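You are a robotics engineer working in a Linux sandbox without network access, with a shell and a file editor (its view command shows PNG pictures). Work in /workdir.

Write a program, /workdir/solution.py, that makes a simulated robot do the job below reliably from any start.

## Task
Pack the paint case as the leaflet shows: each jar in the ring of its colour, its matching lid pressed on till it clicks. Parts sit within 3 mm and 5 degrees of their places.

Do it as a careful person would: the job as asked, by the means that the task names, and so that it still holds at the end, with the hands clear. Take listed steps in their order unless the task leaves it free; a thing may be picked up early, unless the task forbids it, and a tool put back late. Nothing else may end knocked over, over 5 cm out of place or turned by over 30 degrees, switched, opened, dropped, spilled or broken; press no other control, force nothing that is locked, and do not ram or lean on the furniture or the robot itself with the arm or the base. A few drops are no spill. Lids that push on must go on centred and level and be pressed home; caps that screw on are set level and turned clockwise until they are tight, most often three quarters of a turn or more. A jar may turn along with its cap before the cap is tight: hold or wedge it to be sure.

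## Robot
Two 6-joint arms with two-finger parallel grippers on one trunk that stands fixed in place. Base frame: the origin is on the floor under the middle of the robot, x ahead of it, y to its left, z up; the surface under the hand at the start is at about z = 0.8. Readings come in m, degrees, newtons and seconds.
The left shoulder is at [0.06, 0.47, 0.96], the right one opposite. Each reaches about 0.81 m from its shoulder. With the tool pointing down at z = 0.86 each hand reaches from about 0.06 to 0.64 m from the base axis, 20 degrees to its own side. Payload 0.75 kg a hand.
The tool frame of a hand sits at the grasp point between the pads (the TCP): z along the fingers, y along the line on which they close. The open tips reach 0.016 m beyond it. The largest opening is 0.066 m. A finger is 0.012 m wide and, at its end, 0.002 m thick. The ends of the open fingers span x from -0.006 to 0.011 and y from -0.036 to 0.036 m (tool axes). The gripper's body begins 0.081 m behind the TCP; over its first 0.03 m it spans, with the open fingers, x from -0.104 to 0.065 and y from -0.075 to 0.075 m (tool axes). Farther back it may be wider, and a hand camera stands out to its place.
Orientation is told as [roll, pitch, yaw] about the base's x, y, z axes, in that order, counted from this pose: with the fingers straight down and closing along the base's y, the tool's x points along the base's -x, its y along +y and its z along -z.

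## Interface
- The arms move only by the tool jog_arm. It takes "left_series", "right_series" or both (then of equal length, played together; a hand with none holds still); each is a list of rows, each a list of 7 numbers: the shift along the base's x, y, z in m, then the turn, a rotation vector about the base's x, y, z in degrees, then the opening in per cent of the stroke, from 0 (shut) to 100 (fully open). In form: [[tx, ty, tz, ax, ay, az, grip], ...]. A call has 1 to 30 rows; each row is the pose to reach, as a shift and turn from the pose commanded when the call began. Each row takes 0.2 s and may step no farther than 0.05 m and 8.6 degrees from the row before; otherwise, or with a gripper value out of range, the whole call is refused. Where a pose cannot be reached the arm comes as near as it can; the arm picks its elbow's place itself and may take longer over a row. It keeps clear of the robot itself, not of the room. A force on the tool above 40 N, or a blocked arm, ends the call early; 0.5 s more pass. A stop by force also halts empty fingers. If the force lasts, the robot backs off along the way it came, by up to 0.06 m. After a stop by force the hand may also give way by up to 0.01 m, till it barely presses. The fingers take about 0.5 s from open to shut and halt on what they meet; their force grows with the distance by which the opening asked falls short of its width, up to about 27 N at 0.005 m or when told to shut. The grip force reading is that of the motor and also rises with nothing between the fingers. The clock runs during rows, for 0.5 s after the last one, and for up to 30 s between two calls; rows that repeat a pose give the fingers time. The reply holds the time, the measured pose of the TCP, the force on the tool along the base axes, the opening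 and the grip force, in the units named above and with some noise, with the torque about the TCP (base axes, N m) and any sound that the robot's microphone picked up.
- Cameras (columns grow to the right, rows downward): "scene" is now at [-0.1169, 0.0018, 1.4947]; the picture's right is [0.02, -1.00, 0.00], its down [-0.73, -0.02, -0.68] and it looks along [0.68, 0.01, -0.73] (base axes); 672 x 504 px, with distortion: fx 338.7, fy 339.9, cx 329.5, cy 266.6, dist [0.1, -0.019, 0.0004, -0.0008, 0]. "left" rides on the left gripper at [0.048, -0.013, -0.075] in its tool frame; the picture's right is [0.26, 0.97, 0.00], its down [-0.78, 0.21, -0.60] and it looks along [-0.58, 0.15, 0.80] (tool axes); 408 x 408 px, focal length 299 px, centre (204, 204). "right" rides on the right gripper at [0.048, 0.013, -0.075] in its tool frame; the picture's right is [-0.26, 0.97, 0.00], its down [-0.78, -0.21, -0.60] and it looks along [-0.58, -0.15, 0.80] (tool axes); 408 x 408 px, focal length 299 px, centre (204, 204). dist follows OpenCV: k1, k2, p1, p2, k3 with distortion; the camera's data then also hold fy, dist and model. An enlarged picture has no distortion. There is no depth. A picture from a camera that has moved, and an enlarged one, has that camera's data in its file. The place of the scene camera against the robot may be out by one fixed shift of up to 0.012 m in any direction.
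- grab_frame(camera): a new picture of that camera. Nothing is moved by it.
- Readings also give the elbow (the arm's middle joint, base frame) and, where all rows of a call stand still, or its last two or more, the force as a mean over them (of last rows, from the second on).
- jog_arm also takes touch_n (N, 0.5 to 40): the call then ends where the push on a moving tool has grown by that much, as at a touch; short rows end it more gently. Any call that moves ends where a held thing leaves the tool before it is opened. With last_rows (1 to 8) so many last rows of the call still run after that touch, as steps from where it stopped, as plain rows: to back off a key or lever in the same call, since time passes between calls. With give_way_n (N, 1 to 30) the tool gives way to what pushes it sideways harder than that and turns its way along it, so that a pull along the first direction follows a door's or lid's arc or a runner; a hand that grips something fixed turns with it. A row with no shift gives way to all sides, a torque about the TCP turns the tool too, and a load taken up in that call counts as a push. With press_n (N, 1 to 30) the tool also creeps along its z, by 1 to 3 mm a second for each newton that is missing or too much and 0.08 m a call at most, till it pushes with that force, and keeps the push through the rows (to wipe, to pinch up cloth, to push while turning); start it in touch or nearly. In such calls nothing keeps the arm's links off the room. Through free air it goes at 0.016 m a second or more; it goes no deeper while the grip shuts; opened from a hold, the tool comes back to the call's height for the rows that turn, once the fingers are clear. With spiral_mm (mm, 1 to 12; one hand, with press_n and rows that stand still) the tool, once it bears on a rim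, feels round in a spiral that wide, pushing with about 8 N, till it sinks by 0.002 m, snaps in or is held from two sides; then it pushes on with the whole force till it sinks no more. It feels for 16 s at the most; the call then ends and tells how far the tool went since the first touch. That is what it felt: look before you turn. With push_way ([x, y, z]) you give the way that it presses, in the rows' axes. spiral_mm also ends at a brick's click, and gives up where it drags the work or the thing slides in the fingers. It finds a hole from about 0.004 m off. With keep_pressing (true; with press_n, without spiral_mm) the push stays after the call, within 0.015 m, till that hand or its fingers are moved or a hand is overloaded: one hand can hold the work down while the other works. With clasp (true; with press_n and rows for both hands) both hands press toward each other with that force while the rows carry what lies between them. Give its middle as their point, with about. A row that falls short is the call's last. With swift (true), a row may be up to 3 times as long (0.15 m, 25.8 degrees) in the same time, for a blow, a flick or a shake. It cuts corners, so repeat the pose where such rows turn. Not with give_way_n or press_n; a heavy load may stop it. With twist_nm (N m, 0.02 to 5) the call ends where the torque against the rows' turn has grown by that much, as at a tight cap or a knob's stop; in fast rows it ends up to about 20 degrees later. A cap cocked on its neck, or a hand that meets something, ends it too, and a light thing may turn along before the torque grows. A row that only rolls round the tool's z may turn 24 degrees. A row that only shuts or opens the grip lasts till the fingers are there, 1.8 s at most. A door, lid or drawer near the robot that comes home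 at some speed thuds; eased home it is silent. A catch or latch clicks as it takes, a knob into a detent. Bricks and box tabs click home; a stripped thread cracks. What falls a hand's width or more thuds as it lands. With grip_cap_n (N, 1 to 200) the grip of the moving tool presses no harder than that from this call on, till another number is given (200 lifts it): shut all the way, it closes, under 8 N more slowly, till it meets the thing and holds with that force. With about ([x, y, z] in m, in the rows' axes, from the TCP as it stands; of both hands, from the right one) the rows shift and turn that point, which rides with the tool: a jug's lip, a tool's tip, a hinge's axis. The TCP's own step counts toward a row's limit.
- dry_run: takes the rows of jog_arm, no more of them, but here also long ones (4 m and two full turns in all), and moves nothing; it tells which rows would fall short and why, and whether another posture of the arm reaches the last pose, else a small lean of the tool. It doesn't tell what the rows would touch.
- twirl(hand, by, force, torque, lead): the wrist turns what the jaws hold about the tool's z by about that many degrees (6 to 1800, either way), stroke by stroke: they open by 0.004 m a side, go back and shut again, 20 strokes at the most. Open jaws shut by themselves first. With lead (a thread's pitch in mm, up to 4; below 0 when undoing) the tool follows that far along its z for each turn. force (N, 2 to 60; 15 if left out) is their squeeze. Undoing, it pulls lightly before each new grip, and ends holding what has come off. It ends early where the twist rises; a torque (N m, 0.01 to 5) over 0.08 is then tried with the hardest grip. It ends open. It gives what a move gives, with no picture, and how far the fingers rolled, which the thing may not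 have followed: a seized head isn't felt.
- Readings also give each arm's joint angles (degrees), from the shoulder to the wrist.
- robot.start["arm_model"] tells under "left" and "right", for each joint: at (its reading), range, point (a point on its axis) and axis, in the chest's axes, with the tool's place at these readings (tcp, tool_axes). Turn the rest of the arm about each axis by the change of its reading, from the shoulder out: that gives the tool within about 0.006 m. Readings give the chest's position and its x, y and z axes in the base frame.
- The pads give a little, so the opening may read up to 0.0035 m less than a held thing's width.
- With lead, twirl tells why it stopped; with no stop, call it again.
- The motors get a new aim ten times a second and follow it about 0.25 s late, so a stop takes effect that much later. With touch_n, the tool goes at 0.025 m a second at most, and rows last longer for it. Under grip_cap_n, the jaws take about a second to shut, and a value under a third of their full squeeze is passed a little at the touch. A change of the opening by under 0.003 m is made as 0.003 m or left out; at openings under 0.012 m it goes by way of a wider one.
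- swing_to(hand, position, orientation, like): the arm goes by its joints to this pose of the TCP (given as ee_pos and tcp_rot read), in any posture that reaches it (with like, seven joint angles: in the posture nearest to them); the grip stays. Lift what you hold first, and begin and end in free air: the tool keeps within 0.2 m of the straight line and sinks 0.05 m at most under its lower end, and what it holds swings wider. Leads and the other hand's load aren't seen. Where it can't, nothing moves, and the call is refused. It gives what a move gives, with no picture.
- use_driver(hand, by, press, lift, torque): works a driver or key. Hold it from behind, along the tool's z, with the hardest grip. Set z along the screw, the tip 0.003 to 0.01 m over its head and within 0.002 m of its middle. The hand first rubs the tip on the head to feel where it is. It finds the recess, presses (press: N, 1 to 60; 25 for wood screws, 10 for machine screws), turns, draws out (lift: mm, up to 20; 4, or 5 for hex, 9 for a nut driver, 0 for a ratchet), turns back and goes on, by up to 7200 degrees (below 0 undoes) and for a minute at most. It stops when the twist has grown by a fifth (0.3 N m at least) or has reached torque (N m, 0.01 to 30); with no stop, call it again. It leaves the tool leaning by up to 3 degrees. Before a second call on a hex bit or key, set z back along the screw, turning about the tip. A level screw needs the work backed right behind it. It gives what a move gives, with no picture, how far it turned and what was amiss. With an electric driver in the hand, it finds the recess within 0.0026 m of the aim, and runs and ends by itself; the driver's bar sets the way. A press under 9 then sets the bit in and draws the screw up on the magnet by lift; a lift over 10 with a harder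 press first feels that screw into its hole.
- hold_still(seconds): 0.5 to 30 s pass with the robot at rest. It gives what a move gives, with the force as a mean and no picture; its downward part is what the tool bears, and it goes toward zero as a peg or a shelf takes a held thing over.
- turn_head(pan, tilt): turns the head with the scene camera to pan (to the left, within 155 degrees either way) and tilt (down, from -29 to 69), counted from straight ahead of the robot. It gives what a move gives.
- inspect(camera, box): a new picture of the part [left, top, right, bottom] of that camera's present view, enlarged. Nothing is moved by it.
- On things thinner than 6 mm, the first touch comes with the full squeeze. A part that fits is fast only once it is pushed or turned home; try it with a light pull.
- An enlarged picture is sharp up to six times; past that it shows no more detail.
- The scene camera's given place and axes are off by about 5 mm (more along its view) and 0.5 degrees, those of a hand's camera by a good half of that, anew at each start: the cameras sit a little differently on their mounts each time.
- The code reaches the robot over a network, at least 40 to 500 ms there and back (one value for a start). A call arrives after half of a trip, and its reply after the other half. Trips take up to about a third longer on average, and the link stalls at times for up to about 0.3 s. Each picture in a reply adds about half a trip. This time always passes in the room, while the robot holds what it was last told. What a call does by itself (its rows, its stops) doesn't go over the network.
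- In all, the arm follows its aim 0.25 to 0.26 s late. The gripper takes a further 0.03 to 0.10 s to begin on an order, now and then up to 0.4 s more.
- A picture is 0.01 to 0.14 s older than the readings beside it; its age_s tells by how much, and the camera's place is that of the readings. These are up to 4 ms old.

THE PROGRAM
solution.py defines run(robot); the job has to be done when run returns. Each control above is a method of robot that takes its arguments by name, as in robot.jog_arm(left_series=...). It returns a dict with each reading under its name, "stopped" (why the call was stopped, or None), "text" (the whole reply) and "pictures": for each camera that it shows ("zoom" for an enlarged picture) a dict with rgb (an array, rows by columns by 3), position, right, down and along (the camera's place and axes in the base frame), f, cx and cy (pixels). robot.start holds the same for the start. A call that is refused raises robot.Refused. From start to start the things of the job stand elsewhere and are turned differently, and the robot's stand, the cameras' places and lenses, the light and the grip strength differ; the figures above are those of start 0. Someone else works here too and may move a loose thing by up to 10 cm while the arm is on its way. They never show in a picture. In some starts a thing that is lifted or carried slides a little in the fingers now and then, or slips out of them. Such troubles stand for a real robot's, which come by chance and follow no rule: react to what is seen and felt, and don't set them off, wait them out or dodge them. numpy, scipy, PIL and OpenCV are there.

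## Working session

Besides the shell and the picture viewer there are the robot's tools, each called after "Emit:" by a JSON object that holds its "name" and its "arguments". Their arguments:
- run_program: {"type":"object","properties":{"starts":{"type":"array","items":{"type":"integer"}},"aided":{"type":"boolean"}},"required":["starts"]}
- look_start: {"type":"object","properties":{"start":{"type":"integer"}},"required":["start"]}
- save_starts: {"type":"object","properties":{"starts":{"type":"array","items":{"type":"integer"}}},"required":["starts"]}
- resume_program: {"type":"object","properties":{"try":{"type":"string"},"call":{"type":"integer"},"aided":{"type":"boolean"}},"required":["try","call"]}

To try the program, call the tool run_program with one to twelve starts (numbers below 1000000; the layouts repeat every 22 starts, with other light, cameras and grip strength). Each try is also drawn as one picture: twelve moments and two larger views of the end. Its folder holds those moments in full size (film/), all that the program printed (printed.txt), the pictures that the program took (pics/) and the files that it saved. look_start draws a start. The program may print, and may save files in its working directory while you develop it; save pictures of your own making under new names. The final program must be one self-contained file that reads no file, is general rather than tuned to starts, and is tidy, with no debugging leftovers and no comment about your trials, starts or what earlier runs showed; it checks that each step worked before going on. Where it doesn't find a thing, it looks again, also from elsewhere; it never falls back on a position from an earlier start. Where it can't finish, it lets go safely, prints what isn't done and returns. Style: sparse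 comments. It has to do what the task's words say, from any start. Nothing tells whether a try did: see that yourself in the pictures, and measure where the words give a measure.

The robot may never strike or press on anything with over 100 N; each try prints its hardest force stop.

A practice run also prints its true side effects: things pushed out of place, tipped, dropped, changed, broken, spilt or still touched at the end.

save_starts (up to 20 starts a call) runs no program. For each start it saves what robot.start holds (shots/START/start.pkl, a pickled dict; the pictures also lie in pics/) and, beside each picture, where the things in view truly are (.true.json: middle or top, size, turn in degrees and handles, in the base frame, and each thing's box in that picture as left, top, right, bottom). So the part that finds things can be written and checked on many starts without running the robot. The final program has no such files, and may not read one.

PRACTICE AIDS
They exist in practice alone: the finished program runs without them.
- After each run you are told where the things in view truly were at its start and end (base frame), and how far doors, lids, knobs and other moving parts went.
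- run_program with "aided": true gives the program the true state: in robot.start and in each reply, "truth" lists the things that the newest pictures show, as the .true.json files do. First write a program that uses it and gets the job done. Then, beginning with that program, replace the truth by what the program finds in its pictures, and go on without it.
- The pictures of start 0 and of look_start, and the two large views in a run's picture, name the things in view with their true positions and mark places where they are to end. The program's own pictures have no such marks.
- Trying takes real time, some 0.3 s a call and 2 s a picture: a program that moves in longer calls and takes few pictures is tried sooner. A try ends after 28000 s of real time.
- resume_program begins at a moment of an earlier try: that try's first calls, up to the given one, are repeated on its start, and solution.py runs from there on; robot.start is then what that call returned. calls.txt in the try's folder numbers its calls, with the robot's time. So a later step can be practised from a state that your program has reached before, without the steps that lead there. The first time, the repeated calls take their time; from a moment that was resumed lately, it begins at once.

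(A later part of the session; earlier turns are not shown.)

```bash
cd /workdir; sed -n 1,340p src/j_job.py
```

```text
# ---------------------------------------------------------------- the job

STEPS = [['pale divider'], ['dark divider'], ['muller'], ['bottle'], ['cup'], ['soap'],
         [c + ' jar' for c in RINGS], [c + ' lid' for c in RINGS]]
LID_SEAT = 37
# Heights above its place at which a part can catch on the way down, in mm.
CATCHES = {'pale divider': [RIM - FLOOR], 'dark divider': [40, RIM - FLOOR, 20], 'tool': [40],
           'jar': [INSERT - FLOOR], 'lid': [46 - LID_SEAT]}


class Lost(Trouble):
    """A thing is not where it was believed to be."""


class Aim:
    """Where to try next to get a thing in, given where it has caught so far."""
    GRID = np.mgrid[-16:17, -16:17].reshape(2, -1).T * .25 * MM

    def __init__(self, place, play):
        self.place, self.play, self.drift = place, play, np.zeros(2)
        away = np.hypot(*self.GRID.T) / MM
        self.odds = np.exp(-away ** 2) + .15 * np.exp(-(away / 2.5) ** 2)

    def at(self, height):
        return shifted(self.place(), np.r_[self.GRID[self.odds.argmax()] - self.drift, height])

    def missed(self, B):
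        miss = (B - self.place())[:2, 3]
        self.drift = np.clip(self.drift + .3 * (miss - self.GRID[self.odds.argmax()]), -MM, MM)
        self.odds = self.odds * (1 - .8 * np.exp(-((self.GRID - miss) ** 2).sum(1) / self.play ** 2))


class Packer(Cell):
    def __init__(self, robot):
        super().__init__(robot)
        self.route, self.origin, self.outlook, self.leeway = None, None, 0, 1.9 * MM
        self.mishaps = Trouble, robot.Refused, ValueError, IndexError, cv2.error

    def jar_of(self, thing):
        return [self.things[thing.name.replace('lid', 'jar')]] if thing.kind == 'lid' else []

    def mate(self, thing):
        """The part in the case that a thing has to fit onto, if any."""
        mates = [self.things['pale divider']] if thing.name == 'dark divider' else self.jar_of(thing)
        return [t for t in mates if t.holder is self.case]

    def goal(self, thing):
        """Where a thing belongs. It goes by its mate, once that stands in the case."""
        word = thing.name.split()[0]
        xy = (CROSSING, 0) if thing.kind == 'divider' else BAYS.get(word) or RINGS[word]
        place = np.r_[xy, FLOOR + LID_SEAT * (thing.kind == 'lid')] * MM
        for mate in self.mate(thing):
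            off = carry(mate.value, UP * mate.shape.hi[2] * .9)[:2] - place[:2]
            share, most = (1, 1.2 * MM) if thing.kind == 'lid' else (.7, .6 * MM)
            place[:2] += np.clip(share * off, -most, most)
        return self.case.pose @ pose(rz(np.pi / 2 * (word == 'dark')), place)

    def misfit(self, thing):
        """How far a thing is from its place: sideways, upward and in angle."""
        E = inv(self.goal(thing)) @ thing.pose
        shift = carry(E, thing.shape.middle) - thing.shape.middle
        yaw = wrap(heading(E[:, 0]) * thing.turns) / max(thing.turns, 1)
        return np.hypot(*shift[:2]), shift[2], np.hypot(tilt(E), yaw)

    def placed(self, thing):
        if not thing.known or thing.holder in self.arms:
            return False
        aside, above, askew = self.misfit(thing)
        if thing.kind == 'lid':
            return aside < 3 * MM and above < 6 * MM and askew < 9 * DEG
        return (aside < (self.leeway if thing.kind == 'tool' else 2.6 * MM)
                and above < (3 if thing.kind == 'divider' else 5) * MM and askew < 4.5 * DEG)

    def done(self, thing):
        if thing.kind == 'lid':
            return thing.fast and thing.known and self.misfit(thing)[0] < 8 * MM
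        return thing.fast or self.placed(thing)

    def snap(self, lid, clicked):
        for thing in [lid] + self.jar_of(lid):
            thing.fast = clicked

    # ------------------------------------------------------------ looking

    def begin(self):
        for arm in self.arms:
            self.calibrate(self.picture([self.robot.start['pictures'][arm.name]], arm))
            self.park(arm)
        for tilt_down in (50, 56, 44):
            self.aim_head(0, tilt_down)
            self.survey()
            if self.find_case():
                break
        else:
            raise Trouble('the case was not found')
        self.balance(self.map)
        self.draw_map(self.map.shots)
        self.outset = self.map.thumbnail()
        self.take_stock(anew=False)
        for arm in self.arms:
            self.get_bearings(arm)
        for thing in self.things.values():
            if thing.grips and (not thing.known or self.doubtful(thing)):
                self.attempt(self.seek, thing)

    def aim_head(self, pan, tilt_down):
        self.robot.turn_head(pan=pan, tilt=tilt_down)
        self.overview = self.robot.grab_frame(camera='scene')['pictures']['scene']
        self.head.reset(camera_pose(self.overview), spread(8 * MM, .4 * DEG))

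    def get_bearings(self, arm):
        """Learns the errors of an arm from views of the case."""
        sightings = 0
        for yaw in (15, 65, 40, -10, 90):
            point = carry(self.case.pose, np.array([-40 + 20 * arm.side, 0, INSERT]) * MM)
            pic = self.view(arm, point, arm.side * yaw * DEG)
            sightings += bool(self.observe(pic, self.case)[0])
            if sightings == 2:
                self.balance(pic)
                return self.park(arm)
        raise Trouble(f'the {arm.name} camera does not show the case')

    def lose(self, thing):
        """Forgets where a thing is; if it was near its place, it may well be in it."""
        near = gap(thing.pose, self.goal(thing))[0] < .08
        thing.forget()
        thing.hints = [self.goal(thing)] * int(near)

    def doubtful(self, thing):
        return not thing.checked and (not thing.upright or thing.last is not None)

    def seek(self, thing):
        """Looks for a thing with the hands' cameras: where it seems to be, where it was, and along the table."""
        if thing.known:
            thing.hints, thing.holder, thing.known = [thing.pose] + thing.hints, None, False
        stray, spots = self.straying(thing), []
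        along = [self.case.pose @ pose(None, (u, v, 0)) for u in (-.27, .25, -.42, .38, 0) for v in (-.06, .07)]
        likely = [B[:2, 3] for B in thing.hints] + ([] if thing.last is None else [thing.last])
        for xy in likely + [B[:2, 3] for B in sorted(along, key=stray)]:
            if all(np.linalg.norm(xy - other) > 50 * MM for other in spots):
                spots.append(xy)
        for xy in spots[:1] + spots:
            arm = self.arms[int(xy[1] < 0)]
            self.park(self.other(arm))
            self.outlook = (self.outlook + 50) % 110
            if self.search(self.view(arm, np.r_[xy, TABLE + .02], arm.side * (self.outlook - 30) * DEG), thing):
                return
        thing.refuted += [B[:2, 3] for B in thing.hints[:1]]
        raise Lost(f'the {thing.name} was not found')

    def look(self, arm, thing, scene=True):
        """Checks the case and a thing in or over it, with the hand's camera and from above."""
        things = [self.case] + [mate for mate in self.mate(thing) if thing.holder is arm] + [thing]
        self.case.loosen([.2 * MM, .2 * MM, 0], [0, 0, .05 * DEG])
        if thing.holder is arm:
            thing.fade(1, self.slip(thing) * .1 ** 2)
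        verdicts = [self.observe(self.hand_picture(arm), *things)]
        if scene or not all(verdicts[0]):
            verdicts.append(self.observe(self.scene_picture(thing.pose[:3, 3], .11), *things))
        if not any(v[0] for v in verdicts):
            raise Lost('the case is not where it was')
        if not any(v[-1] for v in verdicts):
            if thing.holder is not arm:
                self.lose(thing)
            raise Lost(f'the {thing.name} is not to be seen')

    # ------------------------------------------------------------ taking

    def plan(self, thing):
        terrain = self.terrain(thing, *self.jar_of(thing))
        stops = [(self.goal(thing), 0)]
        route = Route(self.arms, thing, stops, terrain)
        held = thing.holder in self.arms
        if thing.kind != 'divider' and (route.next_stop(thing.holder) if held else route.start())[0] > RELAY + 1:
            if not held:
                self.survey()
            spots = self.spare_spots(thing, terrain, tilt(thing.pose) > 40 * DEG)
            route = Route(self.arms, thing, stops + spots, terrain)
        return route

    def spare_spots(self, thing, terrain, lying):
        """Poses on free wood in which a thing can be set down for a while, each with its cost."""
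        reach = thing.shape.hi[0] + (12 if lying else 8) * MM
        u, v = np.mgrid[-.5:.51:.02, -.135:.1:.015].reshape(2, -1)
        outside = (abs(u) > .17 + reach) | (abs(v) > .085 + reach)
        rim = reach * np.array([rz(a)[0] for a in np.arange(12) * np.pi / 6])
        free = [(self.roughness(X[:2], reach + 6 * MM) + 2 * (terrain.far[terrain.cell(X + rim)] > 0).mean(), X[:2])
                for X in carry(self.case.pose, np.c_[u, v, 0 * u][outside])
                if not terrain.wide[terrain.cell(X + rim)].any()]
        spots = []
        for rough, xy in sorted(free, key=lambda f: f[0]):
            if rough < 1 and all(np.linalg.norm(xy - other) > 45 * MM for _, other in spots):
                spots.append((rough, xy))
        turns = [(rz(heading(self.case.pose[:, 0]) + k * np.pi / 6), 0) for k in range(3 if thing.turns else 1)]
        turns += [(rz(k * np.pi / 4) @ rx(np.pi / 2), ROLLING * (thing.kind == 'lid')) for k in range(8 * lying)]
        turns += [(rx(np.pi), 0)] if lying and thing.reversible else []
        return [(resting(thing.shape, R, xy, TABLE), RELAY + rough + toll)
                for rough, xy in spots[:30] for R, toll in turns]

    def sight_for_grasp(self, arm, thing, number):
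        """Sees a thing with the hand's camera and gives the tool's pose for a grasp of it."""
        pic = self.hand_picture(arm)
        near = [t for t in self.known(thing) if t.grips and not t.holder and gap(t.pose, thing.pose)[0] < .075]
        thing.fade(1, self.slip(thing) * .2 ** 2)
        if not self.observe(pic, thing, *near)[0]:
            thing.shunned.append(arm.pose)
            thing.forget(refuted=not thing.checked)
            raise Lost(f'the {thing.name} is not where it was')
        if thing.upright or slant(thing.pose) < 6 * DEG:
            pivot, up = pose(None, thing.shape.middle * (1.8 if thing.kind == 'divider' else 1)), thing.pose[2, :3]
            thing.value = thing.value @ pivot @ pose(aligning(UP * np.sign(up[2]), up)) @ inv(pivot)
        costs, tools = rate(arm, thing, thing.pose, TAKE, self.terrain(thing, *self.jar_of(thing)))
        turns = np.array([gap(T, arm.pose)[1] for T in tools[number]])
        spin = np.argmin(costs[number] + 3 * turns)
        if costs[number, spin] > NEVER or turns[spin] > 45 * DEG:
            raise Trouble(f'the {thing.name} has to be taken in another way')
        return tools[number, spin]

    def approach(self, arm, thing, T, stages):
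        """Brings the fingers to some millimetres short of a grasp, stage by stage, and notes what they bump into."""
        for short in stages:
            try:
                arm.straight(backed(T, short * MM), (8 if short > 20 else 5 if short else 2) * MM, free=short > 0)
                lag = (T - arm.pose)[:3, 3] @ T[:3, 2] - short * MM
            except Trouble:
                lag = np.inf
            note(self, 'lag', thing, arm, short, lag)
            if lag > (8.5 if short > 20 or len(thing.bumps) > 3 else 5.5) * MM:
                thing.bumps.append(carry(arm.pose, hand_points(arm.width)[:16]))
                thing.shunned += [T] * (short > 0)
                thing.loosen(2 * MM, 3 * DEG)
                raise Trouble(f'something is in the way of the fingers at the {thing.name}')

    def fetch(self, thing):
        self.route = self.plan(thing)
        cost, arm, number = self.route.start()
        grasp = thing.grips[number]
        note(self, 'fetch', thing, arm, cost, grasp)
        if cost > 2 * CROWDED and not thing.checked:
            return self.seek(thing)
        if cost > BLOCKED:
            thing.forget(refuted=True)
            raise Lost(f'the {thing.name} is out of reach')
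        self.park(self.other(arm))
        costs, tools = rate(arm, thing, thing.pose, TAKE, self.route.terrain)
        arm.grip = min(grasp.width + 2 * TAKE, OPEN)
        self.hover(arm, backed(tools[number, costs[number].argmin()], 60 * MM))
        for stages in ((50, 39, 28), (20, 13, 6, 0)) if cost > CROWDED else ((28,), (18, 6, 0)):
            T = self.sight_for_grasp(arm, thing, number)
            self.approach(arm, thing, T, stages)
        note(self, 'grasp', thing, arm, T)
        if not arm.grips(grasp.width):
            empty = arm.width < arm.grip + 1.5 * MM
            arm.squeeze(grasp.width + 2 * TAKE)
            thing.shunned.append(T)
            if empty:
                thing.forget(refuted=True)
                raise Lost(f'the fingers found no {thing.name}')
            thing.loosen(3 * MM, 5 * DEG)
            raise Trouble(f'the fingers did not close well on the {thing.name}')
        self.origin = T @ inv(grasp.tool)
        overhung = not thing.holder and self.route.terrain.far[self.route.terrain.cell(T[:3, 3])] > TABLE + .098
        self.take(arm, thing, self.origin)
        arm.straight(raised(backed(arm.pose, 30 * MM), 15 * MM) if overhung else raised(arm.pose, 45 * MM), 5 * MM)
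        self.check_hold(arm)
        thing.bumps = []
        thing.fade(1, self.slip(thing) * .3 ** 2)
        self.observe(self.hand_picture(arm), thing)

    def take(self, arm, thing, B):
        thing.put(B, spread(1 * MM, 1.2 * DEG), arm)
        thing.fast, thing.home = False, B if thing.home is None else thing.home
        arm.load, arm.hold, arm.tries = thing, arm.width, 0
        arm.anchor(arm.slack)

    def hand_over(self, giver, B, tool, width):
        """Passes a fallen thing to the other hand, which takes it in the proper way."""
        thing, taker = giver.load, self.other(giver)
        note(self, 'meeting', thing, giver, B, tool)
        self.travel(giver, B @ inv(thing.value))
        self.check_hold(giver)
        if thing.kind == 'divider' and giver.tries < 4 and not self.check_notch(giver):
            return
        taker.grip = min(width + 2 * PASSING, OPEN)
        self.travel(taker, backed(thing.pose @ tool, 60 * MM))
        try:
            for short in (30, 15, 0):
                if not self.observe(self.hand_picture(taker), thing)[0]:
                    raise Trouble(f'the {taker.name} camera does not show the {thing.name}')
                taker.straight(backed(thing.pose @ tool, short * MM), 5 * MM)
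            if not taker.grips(width):
                raise Trouble(f'the {taker.name} hand has missed the {thing.name}')
            giver.load = None
            self.take(taker, thing, taker.pose @ inv(tool))
        finally:
            thing.shunned += [taker.pose] * (not taker.load)
            empty = giver if taker.load else taker
            empty.squeeze(empty.width + 3 * TAKE)
            empty.anchor(empty.slack)
            empty.straight(backed(empty.pose, 60 * MM), 6 * MM)
            self.park(empty)
        self.check_hold(taker)
        thing.fade(1, self.slip(thing) * .3 ** 2)
        self.observe(self.hand_picture(taker), thing)

    def check_notch(self, arm):
        """Tells if the held divider's notch is where it is believed to be; if not, puts the belief right."""
        thing, lead = arm.load, 0
        for pic in self.hand_picture(arm), self.scene_picture(carry(thing.pose, thing.shape.middle), .09):
            thing.fade(1, self.slip(thing) * .3 ** 2)
            self.observe(pic, thing)
            T = inv(self.eye(pic)[0]) @ thing.pose
            sight = self.sight(pic, thing, T)
            lead += sight.notched(T) - sight.notched(overturned(thing.shape, T))
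            note(self, 'notch', thing, arm, lead)
        if lead < 0:
            thing.put(overturned(thing.shape, thing.pose), spread(1 * MM, 1.2 * DEG), arm)
        return lead >= 0

    def check_hold(self, arm):
        thing = arm.load
        if arm.width < max(arm.hold - 6 * MM, arm.grip + 1.5 * MM):
            arm.load = None
            self.lose(thing)
            raise Lost(f'the {thing.name} has slipped from the fingers')

    # ------------------------------------------------------------ putting

    def deliver(self, arm):
        thing = arm.load
        cost, stop, spin = self.route.next_stop(arm)
        if cost > NEVER or stop == 0 and cost > RELAY + 2:
            self.route = self.plan(thing)
            cost, stop, spin = self.route.next_stop(arm)
        note(self, 'deliver', thing, arm, cost, stop)
        arm.tries += 1
        weary = arm.tries > 3 and thing.kind != 'divider'
        by_hand = cost > self.route.by_hand[self.arms.index(arm)] and not weary
```

```bash
cd /workdir; sed -n 340,650p src/j_job.py
```

```text
        by_hand = cost > self.route.by_hand[self.arms.index(arm)] and not weary
        if meeting := by_hand and self.route.meeting(arm, self.other(arm)):
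            self.hand_over(arm, *meeting)
        elif cost > NEVER or weary:
            self.put_aside(arm)
            raise Trouble(f'the {thing.name} has to be taken in another way')
        elif stop == 0:
            self.insert(arm, lambda: self.goal(thing) @ spin)
        else:
            self.set_down(arm, self.route.stops[stop][0] @ spin)

    def carry_to(self, arm, B, step=2.5 * MM, free=False):
        """Moves the held thing straight to a pose; returns how far above that it stays."""
        arm.straight(B @ inv(arm.load.value), step, free)
        self.check_hold(arm)
        return arm.load.pose[2, 3] - B[2, 3]

    def arrive(self, arm, B):
        arm.follow(arm.run_up(B @ inv(arm.load.value), -UP, 8 * MM))
        self.check_hold(arm)

    def set_down(self, arm, B, doubt=BOARD + 4 * MM):
        thing = arm.load
        self.travel(arm, raised(B, doubt + 18 * MM) @ inv(thing.value))
        self.check_hold(arm)
        self.observe(self.hand_picture(arm), self.case, thing)
        self.observe(self.scene_picture(thing.pose[:3, 3], .11), thing)
        self.arrive(arm, raised(B, doubt + 3 * MM))
        self.sink(arm, lambda: B, doubt)
        self.release(arm, None)
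        if not self.observe(self.hand_picture(arm), thing)[0]:
            thing.forget()
            thing.hints = [B]
            raise Lost(f'the {thing.name} has not stayed where it was set down')

    def put_aside(self, arm):
        """Sets the held thing down on free wood or where it came from, even if it hangs lower than it seems to."""
        thing, terrain = arm.load, self.terrain()
        stops = [(self.origin, RELAY + 1)] + self.spare_spots(thing, terrain, True)
        cost, stop, spin = best_stop(arm, stops, terrain)
        for doubt in (12, 45, 90):
            if arm.load and cost < NEVER:
                self.attempt(self.set_down, arm, stops[stop][0] @ spin, doubt * MM)

    def insert(self, arm, place):
        thing = arm.load
        aim = Aim(place, (.9 if thing.kind == 'divider' else 1.3) * MM)
        catches = np.array(CATCHES.get(thing.name) or CATCHES[thing.kind]) * MM
        self.travel(arm, aim.at(catches[0] + 14 * MM) @ inv(thing.value))
        self.check_hold(arm)
        self.look(arm, thing)
        arm.clicked = False
        for attempt in range(12):
            self.arrive(arm, aim.at(catches[0] + 4 * MM))
            if thing.kind == 'divider' or attempt % 2 == 0:
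                self.look(arm, thing)
            if self.enter(arm, aim, catches):
                break
            self.carry_to(arm, raised(thing.pose, catches[0] + 6 * MM - self.misfit(thing)[1]), 4 * MM)
        else:
            thing.shunned.append(arm.pose)
            raise Trouble(f'the {thing.name} does not go in')
        if thing.kind == 'lid':
            self.press(arm, 3, lambda: self.misfit(thing)[1])
        elif thing.kind == 'tool':
            self.centre(arm, place)
        else:
            self.sink(arm, place)
        self.release(arm, self.case)
        if thing.kind == 'lid':
            thing.put(raised(place(), 1.5 * MM), spread([.7 * MM, .7 * MM, 1.5 * MM], 2 * DEG), self.case)
            self.snap(thing, arm.clicked)
        elif thing.kind == 'tool':
            B = thing.pose
            standing = pose(aligning(B[:3, 2], UP) @ B[:3, :3], np.r_[B[:2, 3], place()[2, 3]])
            thing.put(standing, spread([1.3 * MM, 1.3 * MM, .3 * MM], [.3 * DEG, .3 * DEG, 1.5 * DEG]), self.case)
        self.look(arm, thing, scene=False)
        note(self, 'placed', thing, arm)

    def enter(self, arm, aim, catches):
        """Lowers the held thing gently past each edge on which it can catch; tells if it got by them all."""
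        thing = arm.load
        self.arrive(arm, aim.at(catches[0] + 3 * MM))
        note(self, 'ready', thing, arm)
        for number, catch in enumerate(catches):
            # The dark divider's last catch is the notch; a miss there says nothing about the grooves.
            aim, tries = (copy.copy(aim), 6) if number == 2 else (aim, 1)
            for again in range(tries):
                if again or self.misfit(thing)[1] > catch + 7 * MM:
                    self.carry_to(arm, aim.at(catch + 3 * MM), free=True)
                stuck = self.carry_to(arm, aim.at(catch - 3.5 * MM)) > 2 * MM
                note(self, 'peck', thing, arm, catch, stuck)
                if not stuck or arm.clicked:
                    break
                aim.missed(thing.pose)
            else:
                return False
            if thing.kind == 'divider' and catch < 30 * MM:
                thing.fade(1, self.slip(thing) * .2 ** 2)
                self.look(arm, thing)
                ends = carry(thing.pose, np.outer([-1, 1], [thing.shape.hi[0], 0, 0]))[:, 2]
                note(self, 'ends', thing, arm, ends - aim.at(catch)[2, 3])
                if ends.max() > aim.at(catch)[2, 3] - 1 * MM:
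                    return False
        return True

    def sink(self, arm, place, doubt=4 * MM):
        """Lowers the held thing until it stands on ground that is no more than doubt above its place."""
        thing = arm.load
        target = height = thing.pose[2, 3] - place()[2, 3]
        while True:
            target = max(target - 14 * MM, doubt - MM) if target > doubt + MM else target - 3 * MM
            lag, before = self.carry_to(arm, raised(place(), target)), height
            height = target + lag
            borne = lag > 1.2 * MM and (height < 1.5 * MM or before - height < .8 * MM)
            if height < doubt and borne or height < -5 * MM:
                break
            if lag > 10 * MM:
                raise Trouble(f'the {thing.name} is caught on the way down')
            if thing.kind == 'tool' and height > doubt + 3 * MM and before - height > 3 * MM:
                arm.anchor(arm.slack)
                target = height
        note(self, 'sunk', thing, arm)

    def centre(self, arm, place):
        """Sets a tool down until it stands in the middle of its compartment."""
        thing, drift = arm.load, np.zeros(3)
        for tolerance in np.array([1, 1.1, 1.2, 1.4, 1.6, np.inf]) * MM:
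            self.sink(arm, lambda: shifted(place(), -drift))
            drift[:2] += .4 * (thing.pose - place())[:2, 3]
            thing.fade(1, self.slip(thing) * .3 ** 2)
            self.observe(self.hand_picture(arm), thing)
            note(self, 'foot', thing, arm)
            if np.hypot(*(thing.pose - place())[:2, 3]) < tolerance:
                return
            for height in (5, 4):
                self.carry_to(arm, shifted(raised(place(), height * MM), -drift), free=True)

    def press(self, arm, most, above):
        """Pushes a lid straight down, harder and harder until it clicks, and eases off again."""
        start, lead, relaxed = arm.pose, np.zeros(6), arm.give(1)
        for force in range(3, most + 1, 4):
            if arm.clicked or above() < -3.5 * MM:
                break
            upright = arm.solve(raised(start, arm.pose[2, 3] - start[2, 3]))[0]
            lead += .6 * (upright - arm.q)
            aim = upright + lead + arm.give(force)
            reply = arm.jog([(arm.aim + aim) / 2, aim])
            note(self, 'press', arm.load, arm, force, above(), start, reply)
            if reply['stopped']:
                return
        aim = arm.q + relaxed
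        arm.jog([arm.aim + (aim - arm.aim) * k / 3 for k in (1, 2, 3)])
        arm.slack = relaxed

    def press_home(self, lid):
        """Presses a lid that lies on its jar with the shut fingertips."""
        top = carry(lid.pose, UP * lid.shape.hi[2])
        turns = [pointing(yaw, lean) for yaw in np.arange(24) * np.pi / 12 for lean in np.arange(5) * 11 * DEG]
        tools = np.array([pose(R, top - R @ FINGERTIP) for R in turns])
        terrain = self.terrain(lid, *self.jar_of(lid))
        costs = np.array([ease(arm, tools, 0, terrain, TABLE) for arm in self.arms]) + reluctance(lid, tools)
        a, k = np.unravel_index(costs.argmin(), costs.shape)
        arm, R = self.arms[a], turns[k]
        self.park(self.other(arm))
        arm.grip = 0
        self.hover(arm, raised(tools[k], 25 * MM))
        self.look(arm, lid)
        T = pose(R, carry(lid.pose, UP * lid.shape.hi[2]) - R @ FINGERTIP)
        for _ in range(2):
            arm.follow(arm.run_up(raised(T, 5 * MM), -UP, 8 * MM))
        arm.clicked = False
        arm.straight(raised(T, -1 * MM), 2 * MM, free=False)
        self.press(arm, 39, lambda: arm.pose[2, 3] - T[2, 3] + 4 * MM)
        arm.straight(raised(arm.pose, 30 * MM), 6 * MM)
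        self.snap(lid, arm.clicked)
        lid.loosen(1 * MM, 2 * DEG)
        self.look(arm, lid)
        note(self, 'pressed', lid, arm)
        if not lid.fast:
            lid.shunned.append(T)
            raise Trouble(f'the {lid.name} has not clicked')

    def release(self, arm, holder):
        thing = arm.load
        thing.put(thing.pose, spread(1 * MM, 1.5 * DEG), holder)
        arm.load, thing.checked = None, True
        arm.squeeze(arm.width + 2 * LET_GO + 1.5 * MM)
        arm.anchor(arm.slack)
        arm.straight(raised(backed(arm.pose, 20 * MM), 30 * MM), 6 * MM)

    # ------------------------------------------------------------ the whole

    def attempt(self, step, *arguments):
        """Takes a step. If it goes wrong, gets the hands clear, looks at the table if need be, and gives False."""
        try:
            step(*arguments)
            return True
        except self.mishaps as trouble:
            print(trouble)
            lost = isinstance(trouble, Lost)
        for arm in self.arms:
            try:
                if arm.pose[2, 3] < TABLE + .12:
                    arm.anchor(0 * arm.slack)
                    arm.straight(raised(arm.pose, 50 * MM), 6 * MM)
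                if arm.load:
                    self.check_hold(arm)
            except self.mishaps:
                lost = True
        try:
            if lost:
                self.take_stock()
        except self.mishaps as trouble:
            print(trouble)
        return False

    def advance(self, thing):
        if not self.case.known:
            self.take_stock()
        elif thing.holder in self.arms:
            self.deliver(thing.holder)
        elif not thing.known or self.doubtful(thing):
            self.seek(thing)
        elif self.placed(thing):
            self.press_home(thing)
        else:
            self.fetch(thing)

    def pack(self, thing):
        troubles = 0
        for _ in range(40):
            if self.done(thing) or troubles > 11:
                break
            troubles += (not self.attempt(self.advance, thing)) * (1 if thing.known else 3)
        if thing.holder in self.arms:
            self.attempt(self.put_aside, thing.holder)

    def easiest(self, things):
        """Of things that may go in any order: one with room around it, far places first."""
        def rank(thing):
            if not thing.known:
                return 2, 0
            route = Route(self.arms, thing, [(self.goal(thing), 0)], self.terrain(thing, *self.jar_of(thing)))
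            picks = min(rate(arm, thing, thing.pose, TAKE, route.terrain)[0].min() for arm in self.arms)
            return int(picks > CROWDED or tilt(thing.pose) > 40 * DEG), -route.held.min()
        return min(things, key=rank) if len(things) > 1 else things[0]

    def pack_all(self):
        for step in STEPS:
            things = [self.things[name] for name in step]
            things = [t for t in things if all(self.done(jar) for jar in self.jar_of(t))]
            while things := [t for t in things if not self.done(t)]:
                thing = self.easiest(things)
                self.pack(thing)
                things.remove(thing)
                if thing.kind == 'divider':
                    thing.fast = self.done(thing)
                if thing.holder in self.arms or thing.kind == 'divider' and not thing.fast:
                    return
            if step == ['soap']:
                self.attempt(self.review)
                for thing in self.things.values():
                    if thing.kind == 'tool' and thing.holder is self.case:
                        self.pack(thing)
                self.leeway = 2.7 * MM

    def review(self):
        """Looks over all that is in the case, from above and with a hand's camera."""
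        for arm in self.arms:
            self.park(arm)
        packed = [t for t in self.known() if t.holder is self.case and (t.kind == 'lid' or not t.fast)]
        for thing in packed:
            thing.loosen([.6 * MM, .6 * MM, .3 * MM], [.4 * DEG, .4 * DEG, .6 * DEG])
        self.case.loosen([1 * MM, 1 * MM, 0], [0, 0, .3 * DEG])
        pic = self.scene_picture(raised(self.case.pose, .03)[:3, 3], .19)
        verdicts = list(zip(packed, self.observe(pic, self.case, *packed)[1:]))
        for arm, u in zip(self.arms, (-62, CROSSING)):
            point = carry(self.case.pose, np.array([u, 0, RIM]) * MM)
            if near := [t for t in packed if gap(t.pose, pose(None, point))[0] < .08]:
                pic = self.view(arm, point, arm.side * 30 * DEG)
                verdicts += zip(near, self.observe(pic, self.case, *near)[1:])
                self.park(arm)
        for thing in packed:
            note(self, 'review', thing, self.arms[0])
            if (thing, False) in verdicts and (thing, True) not in verdicts:
                self.lose(thing)

    def undone(self):
        return [name for step in STEPS for name in step if not self.done(self.things[name])]

    def work(self):
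        self.begin()
        for _ in range(3):
            self.pack_all()
            if any(arm.load for arm in self.arms):
                break
            self.attempt(self.review)
            if not self.undone():
                break


def run(robot):
    packer = Packer(robot)
    for step in [packer.work] + [functools.partial(packer.park, arm) for arm in packer.arms]:
        try:
            step()
        except packer.mishaps as trouble:
            print(trouble)
    print('Not done: ' + ', '.join(packer.undone()) if packer.undone() else 'The case is packed.')
```

```bash
cd /workdir; cat src/f_arm.py src/e_belief.py
```

```text
# ---------------------------------------------------------------- arms

DOWN = np.diag([-1.0, 1.0, -1.0])
RANGES = np.array([(-175, 175), (-104, 70), (2, 178), (-175, 175), (-105, 126), (-175, 175)]) * DEG
UPPER, FORE, WRIST = np.hypot(.06, .3), .3, .1997
CROOK = np.arctan2(.06, .3)
STRETCH = .597
OPEN = .066
STIFFNESS = np.array([43, 265, 227, 22, 37, 10])
FLEX = spread(.4 * MM, .2 * DEG)


def pointing(yaw, lean=0.0):
    return rz(yaw) @ ry(-lean) @ DOWN


def chain(side, q):
    """The frames of the six joints and the tool's."""
    steps = ((rz(side * q[0]), (.06, -.47 * side, .96)), (ry(q[1]), (0, 0, 0)), (ry(q[2]), (.06, 0, .3)),
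             (rz(side * q[3]), (0, 0, FORE)), (ry(q[4]), (0, 0, 0)), (rz(side * q[5]), (0, 0, 0)),
             (None, (0, 0, WRIST)))
    return list(itertools.accumulate((pose(*step) for step in steps), np.matmul))


def solve(side, T):
    """Joint angles for tool poses, elbow up and wrist bent down, and the span from shoulder to wrist."""
    R = T[..., :3, :3]
    x, y, h = np.moveaxis(T[..., :3, 3] - WRIST * R[..., 2] - (.06, -.47 * side, .96), -1, 0)
    waist, span = np.arctan2(y, x), np.sqrt(x ** 2 + y ** 2 + h ** 2)
    reach = np.minimum(span, STRETCH + .006)
    bend = np.arccos(np.clip((reach ** 2 - UPPER ** 2 - FORE ** 2) / (2 * UPPER * FORE), -1, 1))
    upper = np.arccos(np.clip(h / reach, -1, 1)) - np.arctan2(FORE * np.sin(bend), UPPER + FORE * np.cos(bend))
    cw, sw, cp, sp = np.cos(waist), np.sin(waist), np.cos(upper + bend), np.sin(upper + bend)
    back = np.stack([cw * cp, sw * cp, -sp, -sw, cw, 0 * cw, cw * sp, sw * sp, cp], -1).reshape(R.shape)
    M = back @ R
    return np.stack([side * waist, upper - CROOK, bend + CROOK, side * np.arctan2(M[..., 1, 2], M[..., 0, 2]),
                     np.arccos(np.clip(M[..., 2, 2], -1, 1)), side * np.arctan2(M[..., 2, 1], -M[..., 2, 0])], -1), span


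class Arm:
    """One arm. Joint angles are as read; poses are where the tool is believed truly to be."""

    def __init__(self, robot, name, belief):
        self.robot, self.name, self.belief = robot, name, belief
        self.side = -1 if name == 'left' else 1
        self.base = Part(belief, np.eye(4), spread(1 * MM, .1 * DEG))
        self.errors = Part(belief, np.eye(4), spread(1.5 * DEG, 1.5 * DEG))
        self.flex = Part(belief, np.eye(4), FLEX)
        self.q, self.width, self.grip = None, OPEN, OPEN
        self.load, self.hold, self.tries, self.clicked = None, None, 0, False
        self.read(robot.start)
        mount = inv(chain(self.side, self.q)[-1]) @ camera_pose(robot.start['pictures'][name])
        self.mount = Part(belief, mount, spread(np.array([2, 2, 4]) * MM, .3 * DEG))
        self.band = np.array([.07, .75, .35, .15, .14, .05]) * DEG
        self.slack, self.aim = np.zeros(6), self.q

    def read(self, reply):
        roll, pitch, yaw = np.array(reply[self.name + '_tcp_rot']) * DEG
        self.width = reply[self.name + '_width']
        self.clicked |= any(sound in reply.get('text', '') for sound in ('snap', 'click'))
        self.note(pose(rz(yaw) @ ry(pitch) @ rx(roll) @ DOWN, reply[self.name + '_ee_pos']))

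    def note(self, reading):
        q = solve(self.side, reading)[0]
        if self.q is not None:
            moved = np.linalg.norm(q - self.q) / DEG
            keep = np.exp(-moved / 40)
            self.flex.value = twist(untwist(self.flex.value) * keep)
            self.flex.fade(keep, FLEX * (1 - keep ** 2))
            self.errors.loosen(.008 * DEG * moved ** .5, .008 * DEG * moved ** .5)
        self.q = q

    def links(self, q):
        return [self.base.value @ F for F in chain(self.side, q + untwist(self.errors.value))]

    def at(self, q):
        return self.links(q)[-1] @ self.flex.value

    @property
    def pose(self):
        return self.at(self.q)

    def frame(self):
        *joints, T = self.links(self.q)
        J = self.base.after(self.belief.origin())[1]
        axes = np.array([F[:3, 1] if i in (1, 2, 4) else F[:3, 2] * self.side for i, F in enumerate(joints)])
        J[:, self.errors.span] = np.c_[np.cross([F[:3, 3] for F in joints], axes), axes].T
        return self.flex.after((T, J))

    def solve(self, T):
        q, span = solve(self.side, inv(self.base.value) @ T @ inv(self.flex.value))
        return q - untwist(self.errors.value), span

    def line(self, A, B, step):
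        n = int(np.ceil(max(gap(A, B)[0] / step, gap(A, B)[1] / (200 * step), 1)))
        return list(self.solve(np.array([between(A, B, (k + 1) / n) for k in range(n)]))[0])

    def jog(self, aims):
        """Commands joint angles, a row each; returns the reply of the last call made."""
        reply = None
        for first in range(0, len(aims), 30):
            start, rows = chain(self.side, self.aim)[-1], []
            for q in aims[first:first + 30]:
                T = chain(self.side, q)[-1]
                rows.append(np.r_[T[:3, 3] - start[:3, 3], rotvec(T[:3, :3] @ start[:3, :3].T) / DEG,
                                  np.clip(100 * self.grip / OPEN, 0, 100)].tolist())
            reply = self.robot.jog_arm(**{self.name + '_series': rows})
            self.aim = q
            self.read(reply)
            if reply['stopped']:
                self.anchor(0 * self.slack)
                break
        return reply

    def anchor(self, slack):
        self.slack, self.aim = slack, self.q + slack

    def follow(self, path, free=True):
        """Leads the joints along a path, each ahead by its friction. In free air, a miss is put down to the aim."""
        aims, last, before = [], self.aim - self.slack, self.aim
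        gain = .6 + .4 * ramp(np.linalg.norm(path[-1] - last), 0, 20 * DEG)
        for q in path:
            self.slack = np.clip(self.slack + 8 * (q - last), -self.band, self.band)
            shift, turn = gap(*(chain(self.side, a)[-1] for a in (before, q + self.slack)))
            n = int(np.ceil(max(shift / .042, turn / (7.5 * DEG), 1)))
            aims += [before + (q + self.slack - before) * (k + 1) / n for k in range(n)]
            last, before = q, aims[-1]
        reply = self.jog(aims)
        if reply['stopped']:
            raise Trouble(f'the {self.name} arm was stopped: {reply["stopped"]}')
        if free:
            self.aim = self.aim + gain * (self.q + self.slack - self.aim)

    def straight(self, T, step=10 * MM, free=True):
        self.follow(self.line(self.at(self.aim - self.slack), T, step), free)

    def run_up(self, T, way, length):
        """A path to a pose along a way, which draws back first so that each joint arrives from a known side."""
        start = shifted(T, -way * length)
        first, q = self.solve(start)[0], self.solve(T)[0]
        sign = np.where(q - first + [0, .1 * DEG, 0, 0, 0, 0] < 0, -1, 1)
        back = first - sign * np.array([.3, .25, .3, .6, .6, .6]) * DEG
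        return [back, back, first] + self.line(start, T, max(2.5 * MM, length / 6))

    def give(self, force):
        """How far the joints' aims must lead for the tool to press straight down with this force."""
        J = self.frame()[1][:, self.errors.span]
        torque = -force * (J[:3] + np.cross(J[3:].T, carry(self.pose, PINCH)).T)[2]
        return torque / STIFFNESS + np.clip(4 * torque / STIFFNESS, -self.band, self.band)

    def squeeze(self, width):
        self.grip = np.clip(width, 0, OPEN)
        self.jog([self.aim] * 2)

    def grips(self, width):
        """Shuts the fingers on a thing of this width and tells if they have met one."""
        self.squeeze(width - 10 * MM)
        return abs(self.width + 1.2 * MM - width) <= 3 * MM

    def screens(self, own):
        """The shapes by which the arm hides things, from its own camera or from another."""
        links, T = self.links(self.q), self.pose
        bones = [pose(aligning(UP, unit(links[i + 1][:3, 3] - links[i][:3, 3])), links[i][:3, 3]) for i in (1, 2)]
        return [(finger_shape(self.width), T, -.8 * MM)] + (
            [] if own else [(HAND_SHAPE, T, -3 * MM)] + [(LINK_SHAPE, B, 0) for B in bones])


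# ---------------------------------------------------------------- what is believed

class Belief:
    """One Kalman filter over the errors of the cameras, the arms and the things, six numbers each."""
    SIZE = 6 * 32

    def __init__(self):
        self.P = np.zeros((self.SIZE, self.SIZE))
        self.parts = []

    def origin(self):
        return np.eye(4), np.zeros((6, self.SIZE))

    def relate(self, eye, body):
        """The pose of one frame in another, and how its twist depends on the errors."""
        H = adjoint(inv(body[0])) @ (body[1] - eye[1])
        return inv(eye[0]) @ body[0], H, H @ self.P @ H.T + 1e-12 * np.eye(6)

    def learn(self, H, S, d, info, floor):
        blur = np.linalg.inv(np.eye(6) + info @ floor)
        prior = np.linalg.inv(S)
        after = np.linalg.inv(prior + blur @ info)
        K = self.P @ H.T @ prior
        change = K @ after @ blur @ (prior + info) @ d
        self.P -= K @ (S - after) @ K.T
        self.P = (self.P + self.P.T) / 2
        for part in self.parts:
            part.value = part.value @ twist(change[part.span])


class Part:
    """An uncertain pose within a belief. A frame is a pose with its Jacobian."""

    def __init__(self, belief, value, cov):
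        self.belief, self.span = belief, slice(6 * len(belief.parts), 6 * len(belief.parts) + 6)
        belief.parts.append(self)
        self.value = None
        self.reset(value, cov)

    def fade(self, keep, cov):
        P = self.belief.P
        P[self.span] *= keep
        P[:, self.span] *= keep
        P[self.span, self.span] += cov

    def reset(self, value, cov):
        self.value = value
        self.fade(0, cov)

    def loosen(self, shift, turn):
        self.fade(1, spread(shift, turn))

    def after(self, frame):
        T, J = frame[0] @ self.value, frame[1].copy()
        J[:, self.span] += adjoint(T)
        return T, J


class Thing(Part):
    """A loose thing. Its pose is kept relative to its holder: a hand, the case, or nothing."""

    def __init__(self, belief, name, shape, turns=0, grips=()):
        super().__init__(belief, None, np.zeros((6, 6)))
        self.name, self.shape, self.grips, self.turns = name, shape, grips, turns
        self.kind = name.split()[-1] if ' ' in name else 'tool' if grips else name
        self.reversible = shape.round and any(grasp.makeshift for grasp in grips)
        self.value, self.holder, self.known = np.eye(4), None, False
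        self.checked, self.fast, self.home = False, False, None
        self.last, self.hints, self.refuted, self.shunned, self.bumps = None, [], [], [], []

    def frame(self):
        return self.after(self.holder.frame() if self.holder else self.belief.origin())

    @property
    def pose(self):
        return (self.holder.pose if self.holder else np.eye(4)) @ self.value

    @property
    def upright(self):
        return tilt(self.pose) < (15 if self.kind == 'divider' else 6) * DEG

    def put(self, T, cov, holder=None):
        self.holder, self.known = holder, True
        self.reset(inv(holder.pose) @ T if holder else T, cov)

    def forget(self, refuted=False):
        self.last, self.hints, self.holder, self.known = self.pose[:2, 3], [], None, False
        if refuted:
            self.refuted.append(self.last)
```

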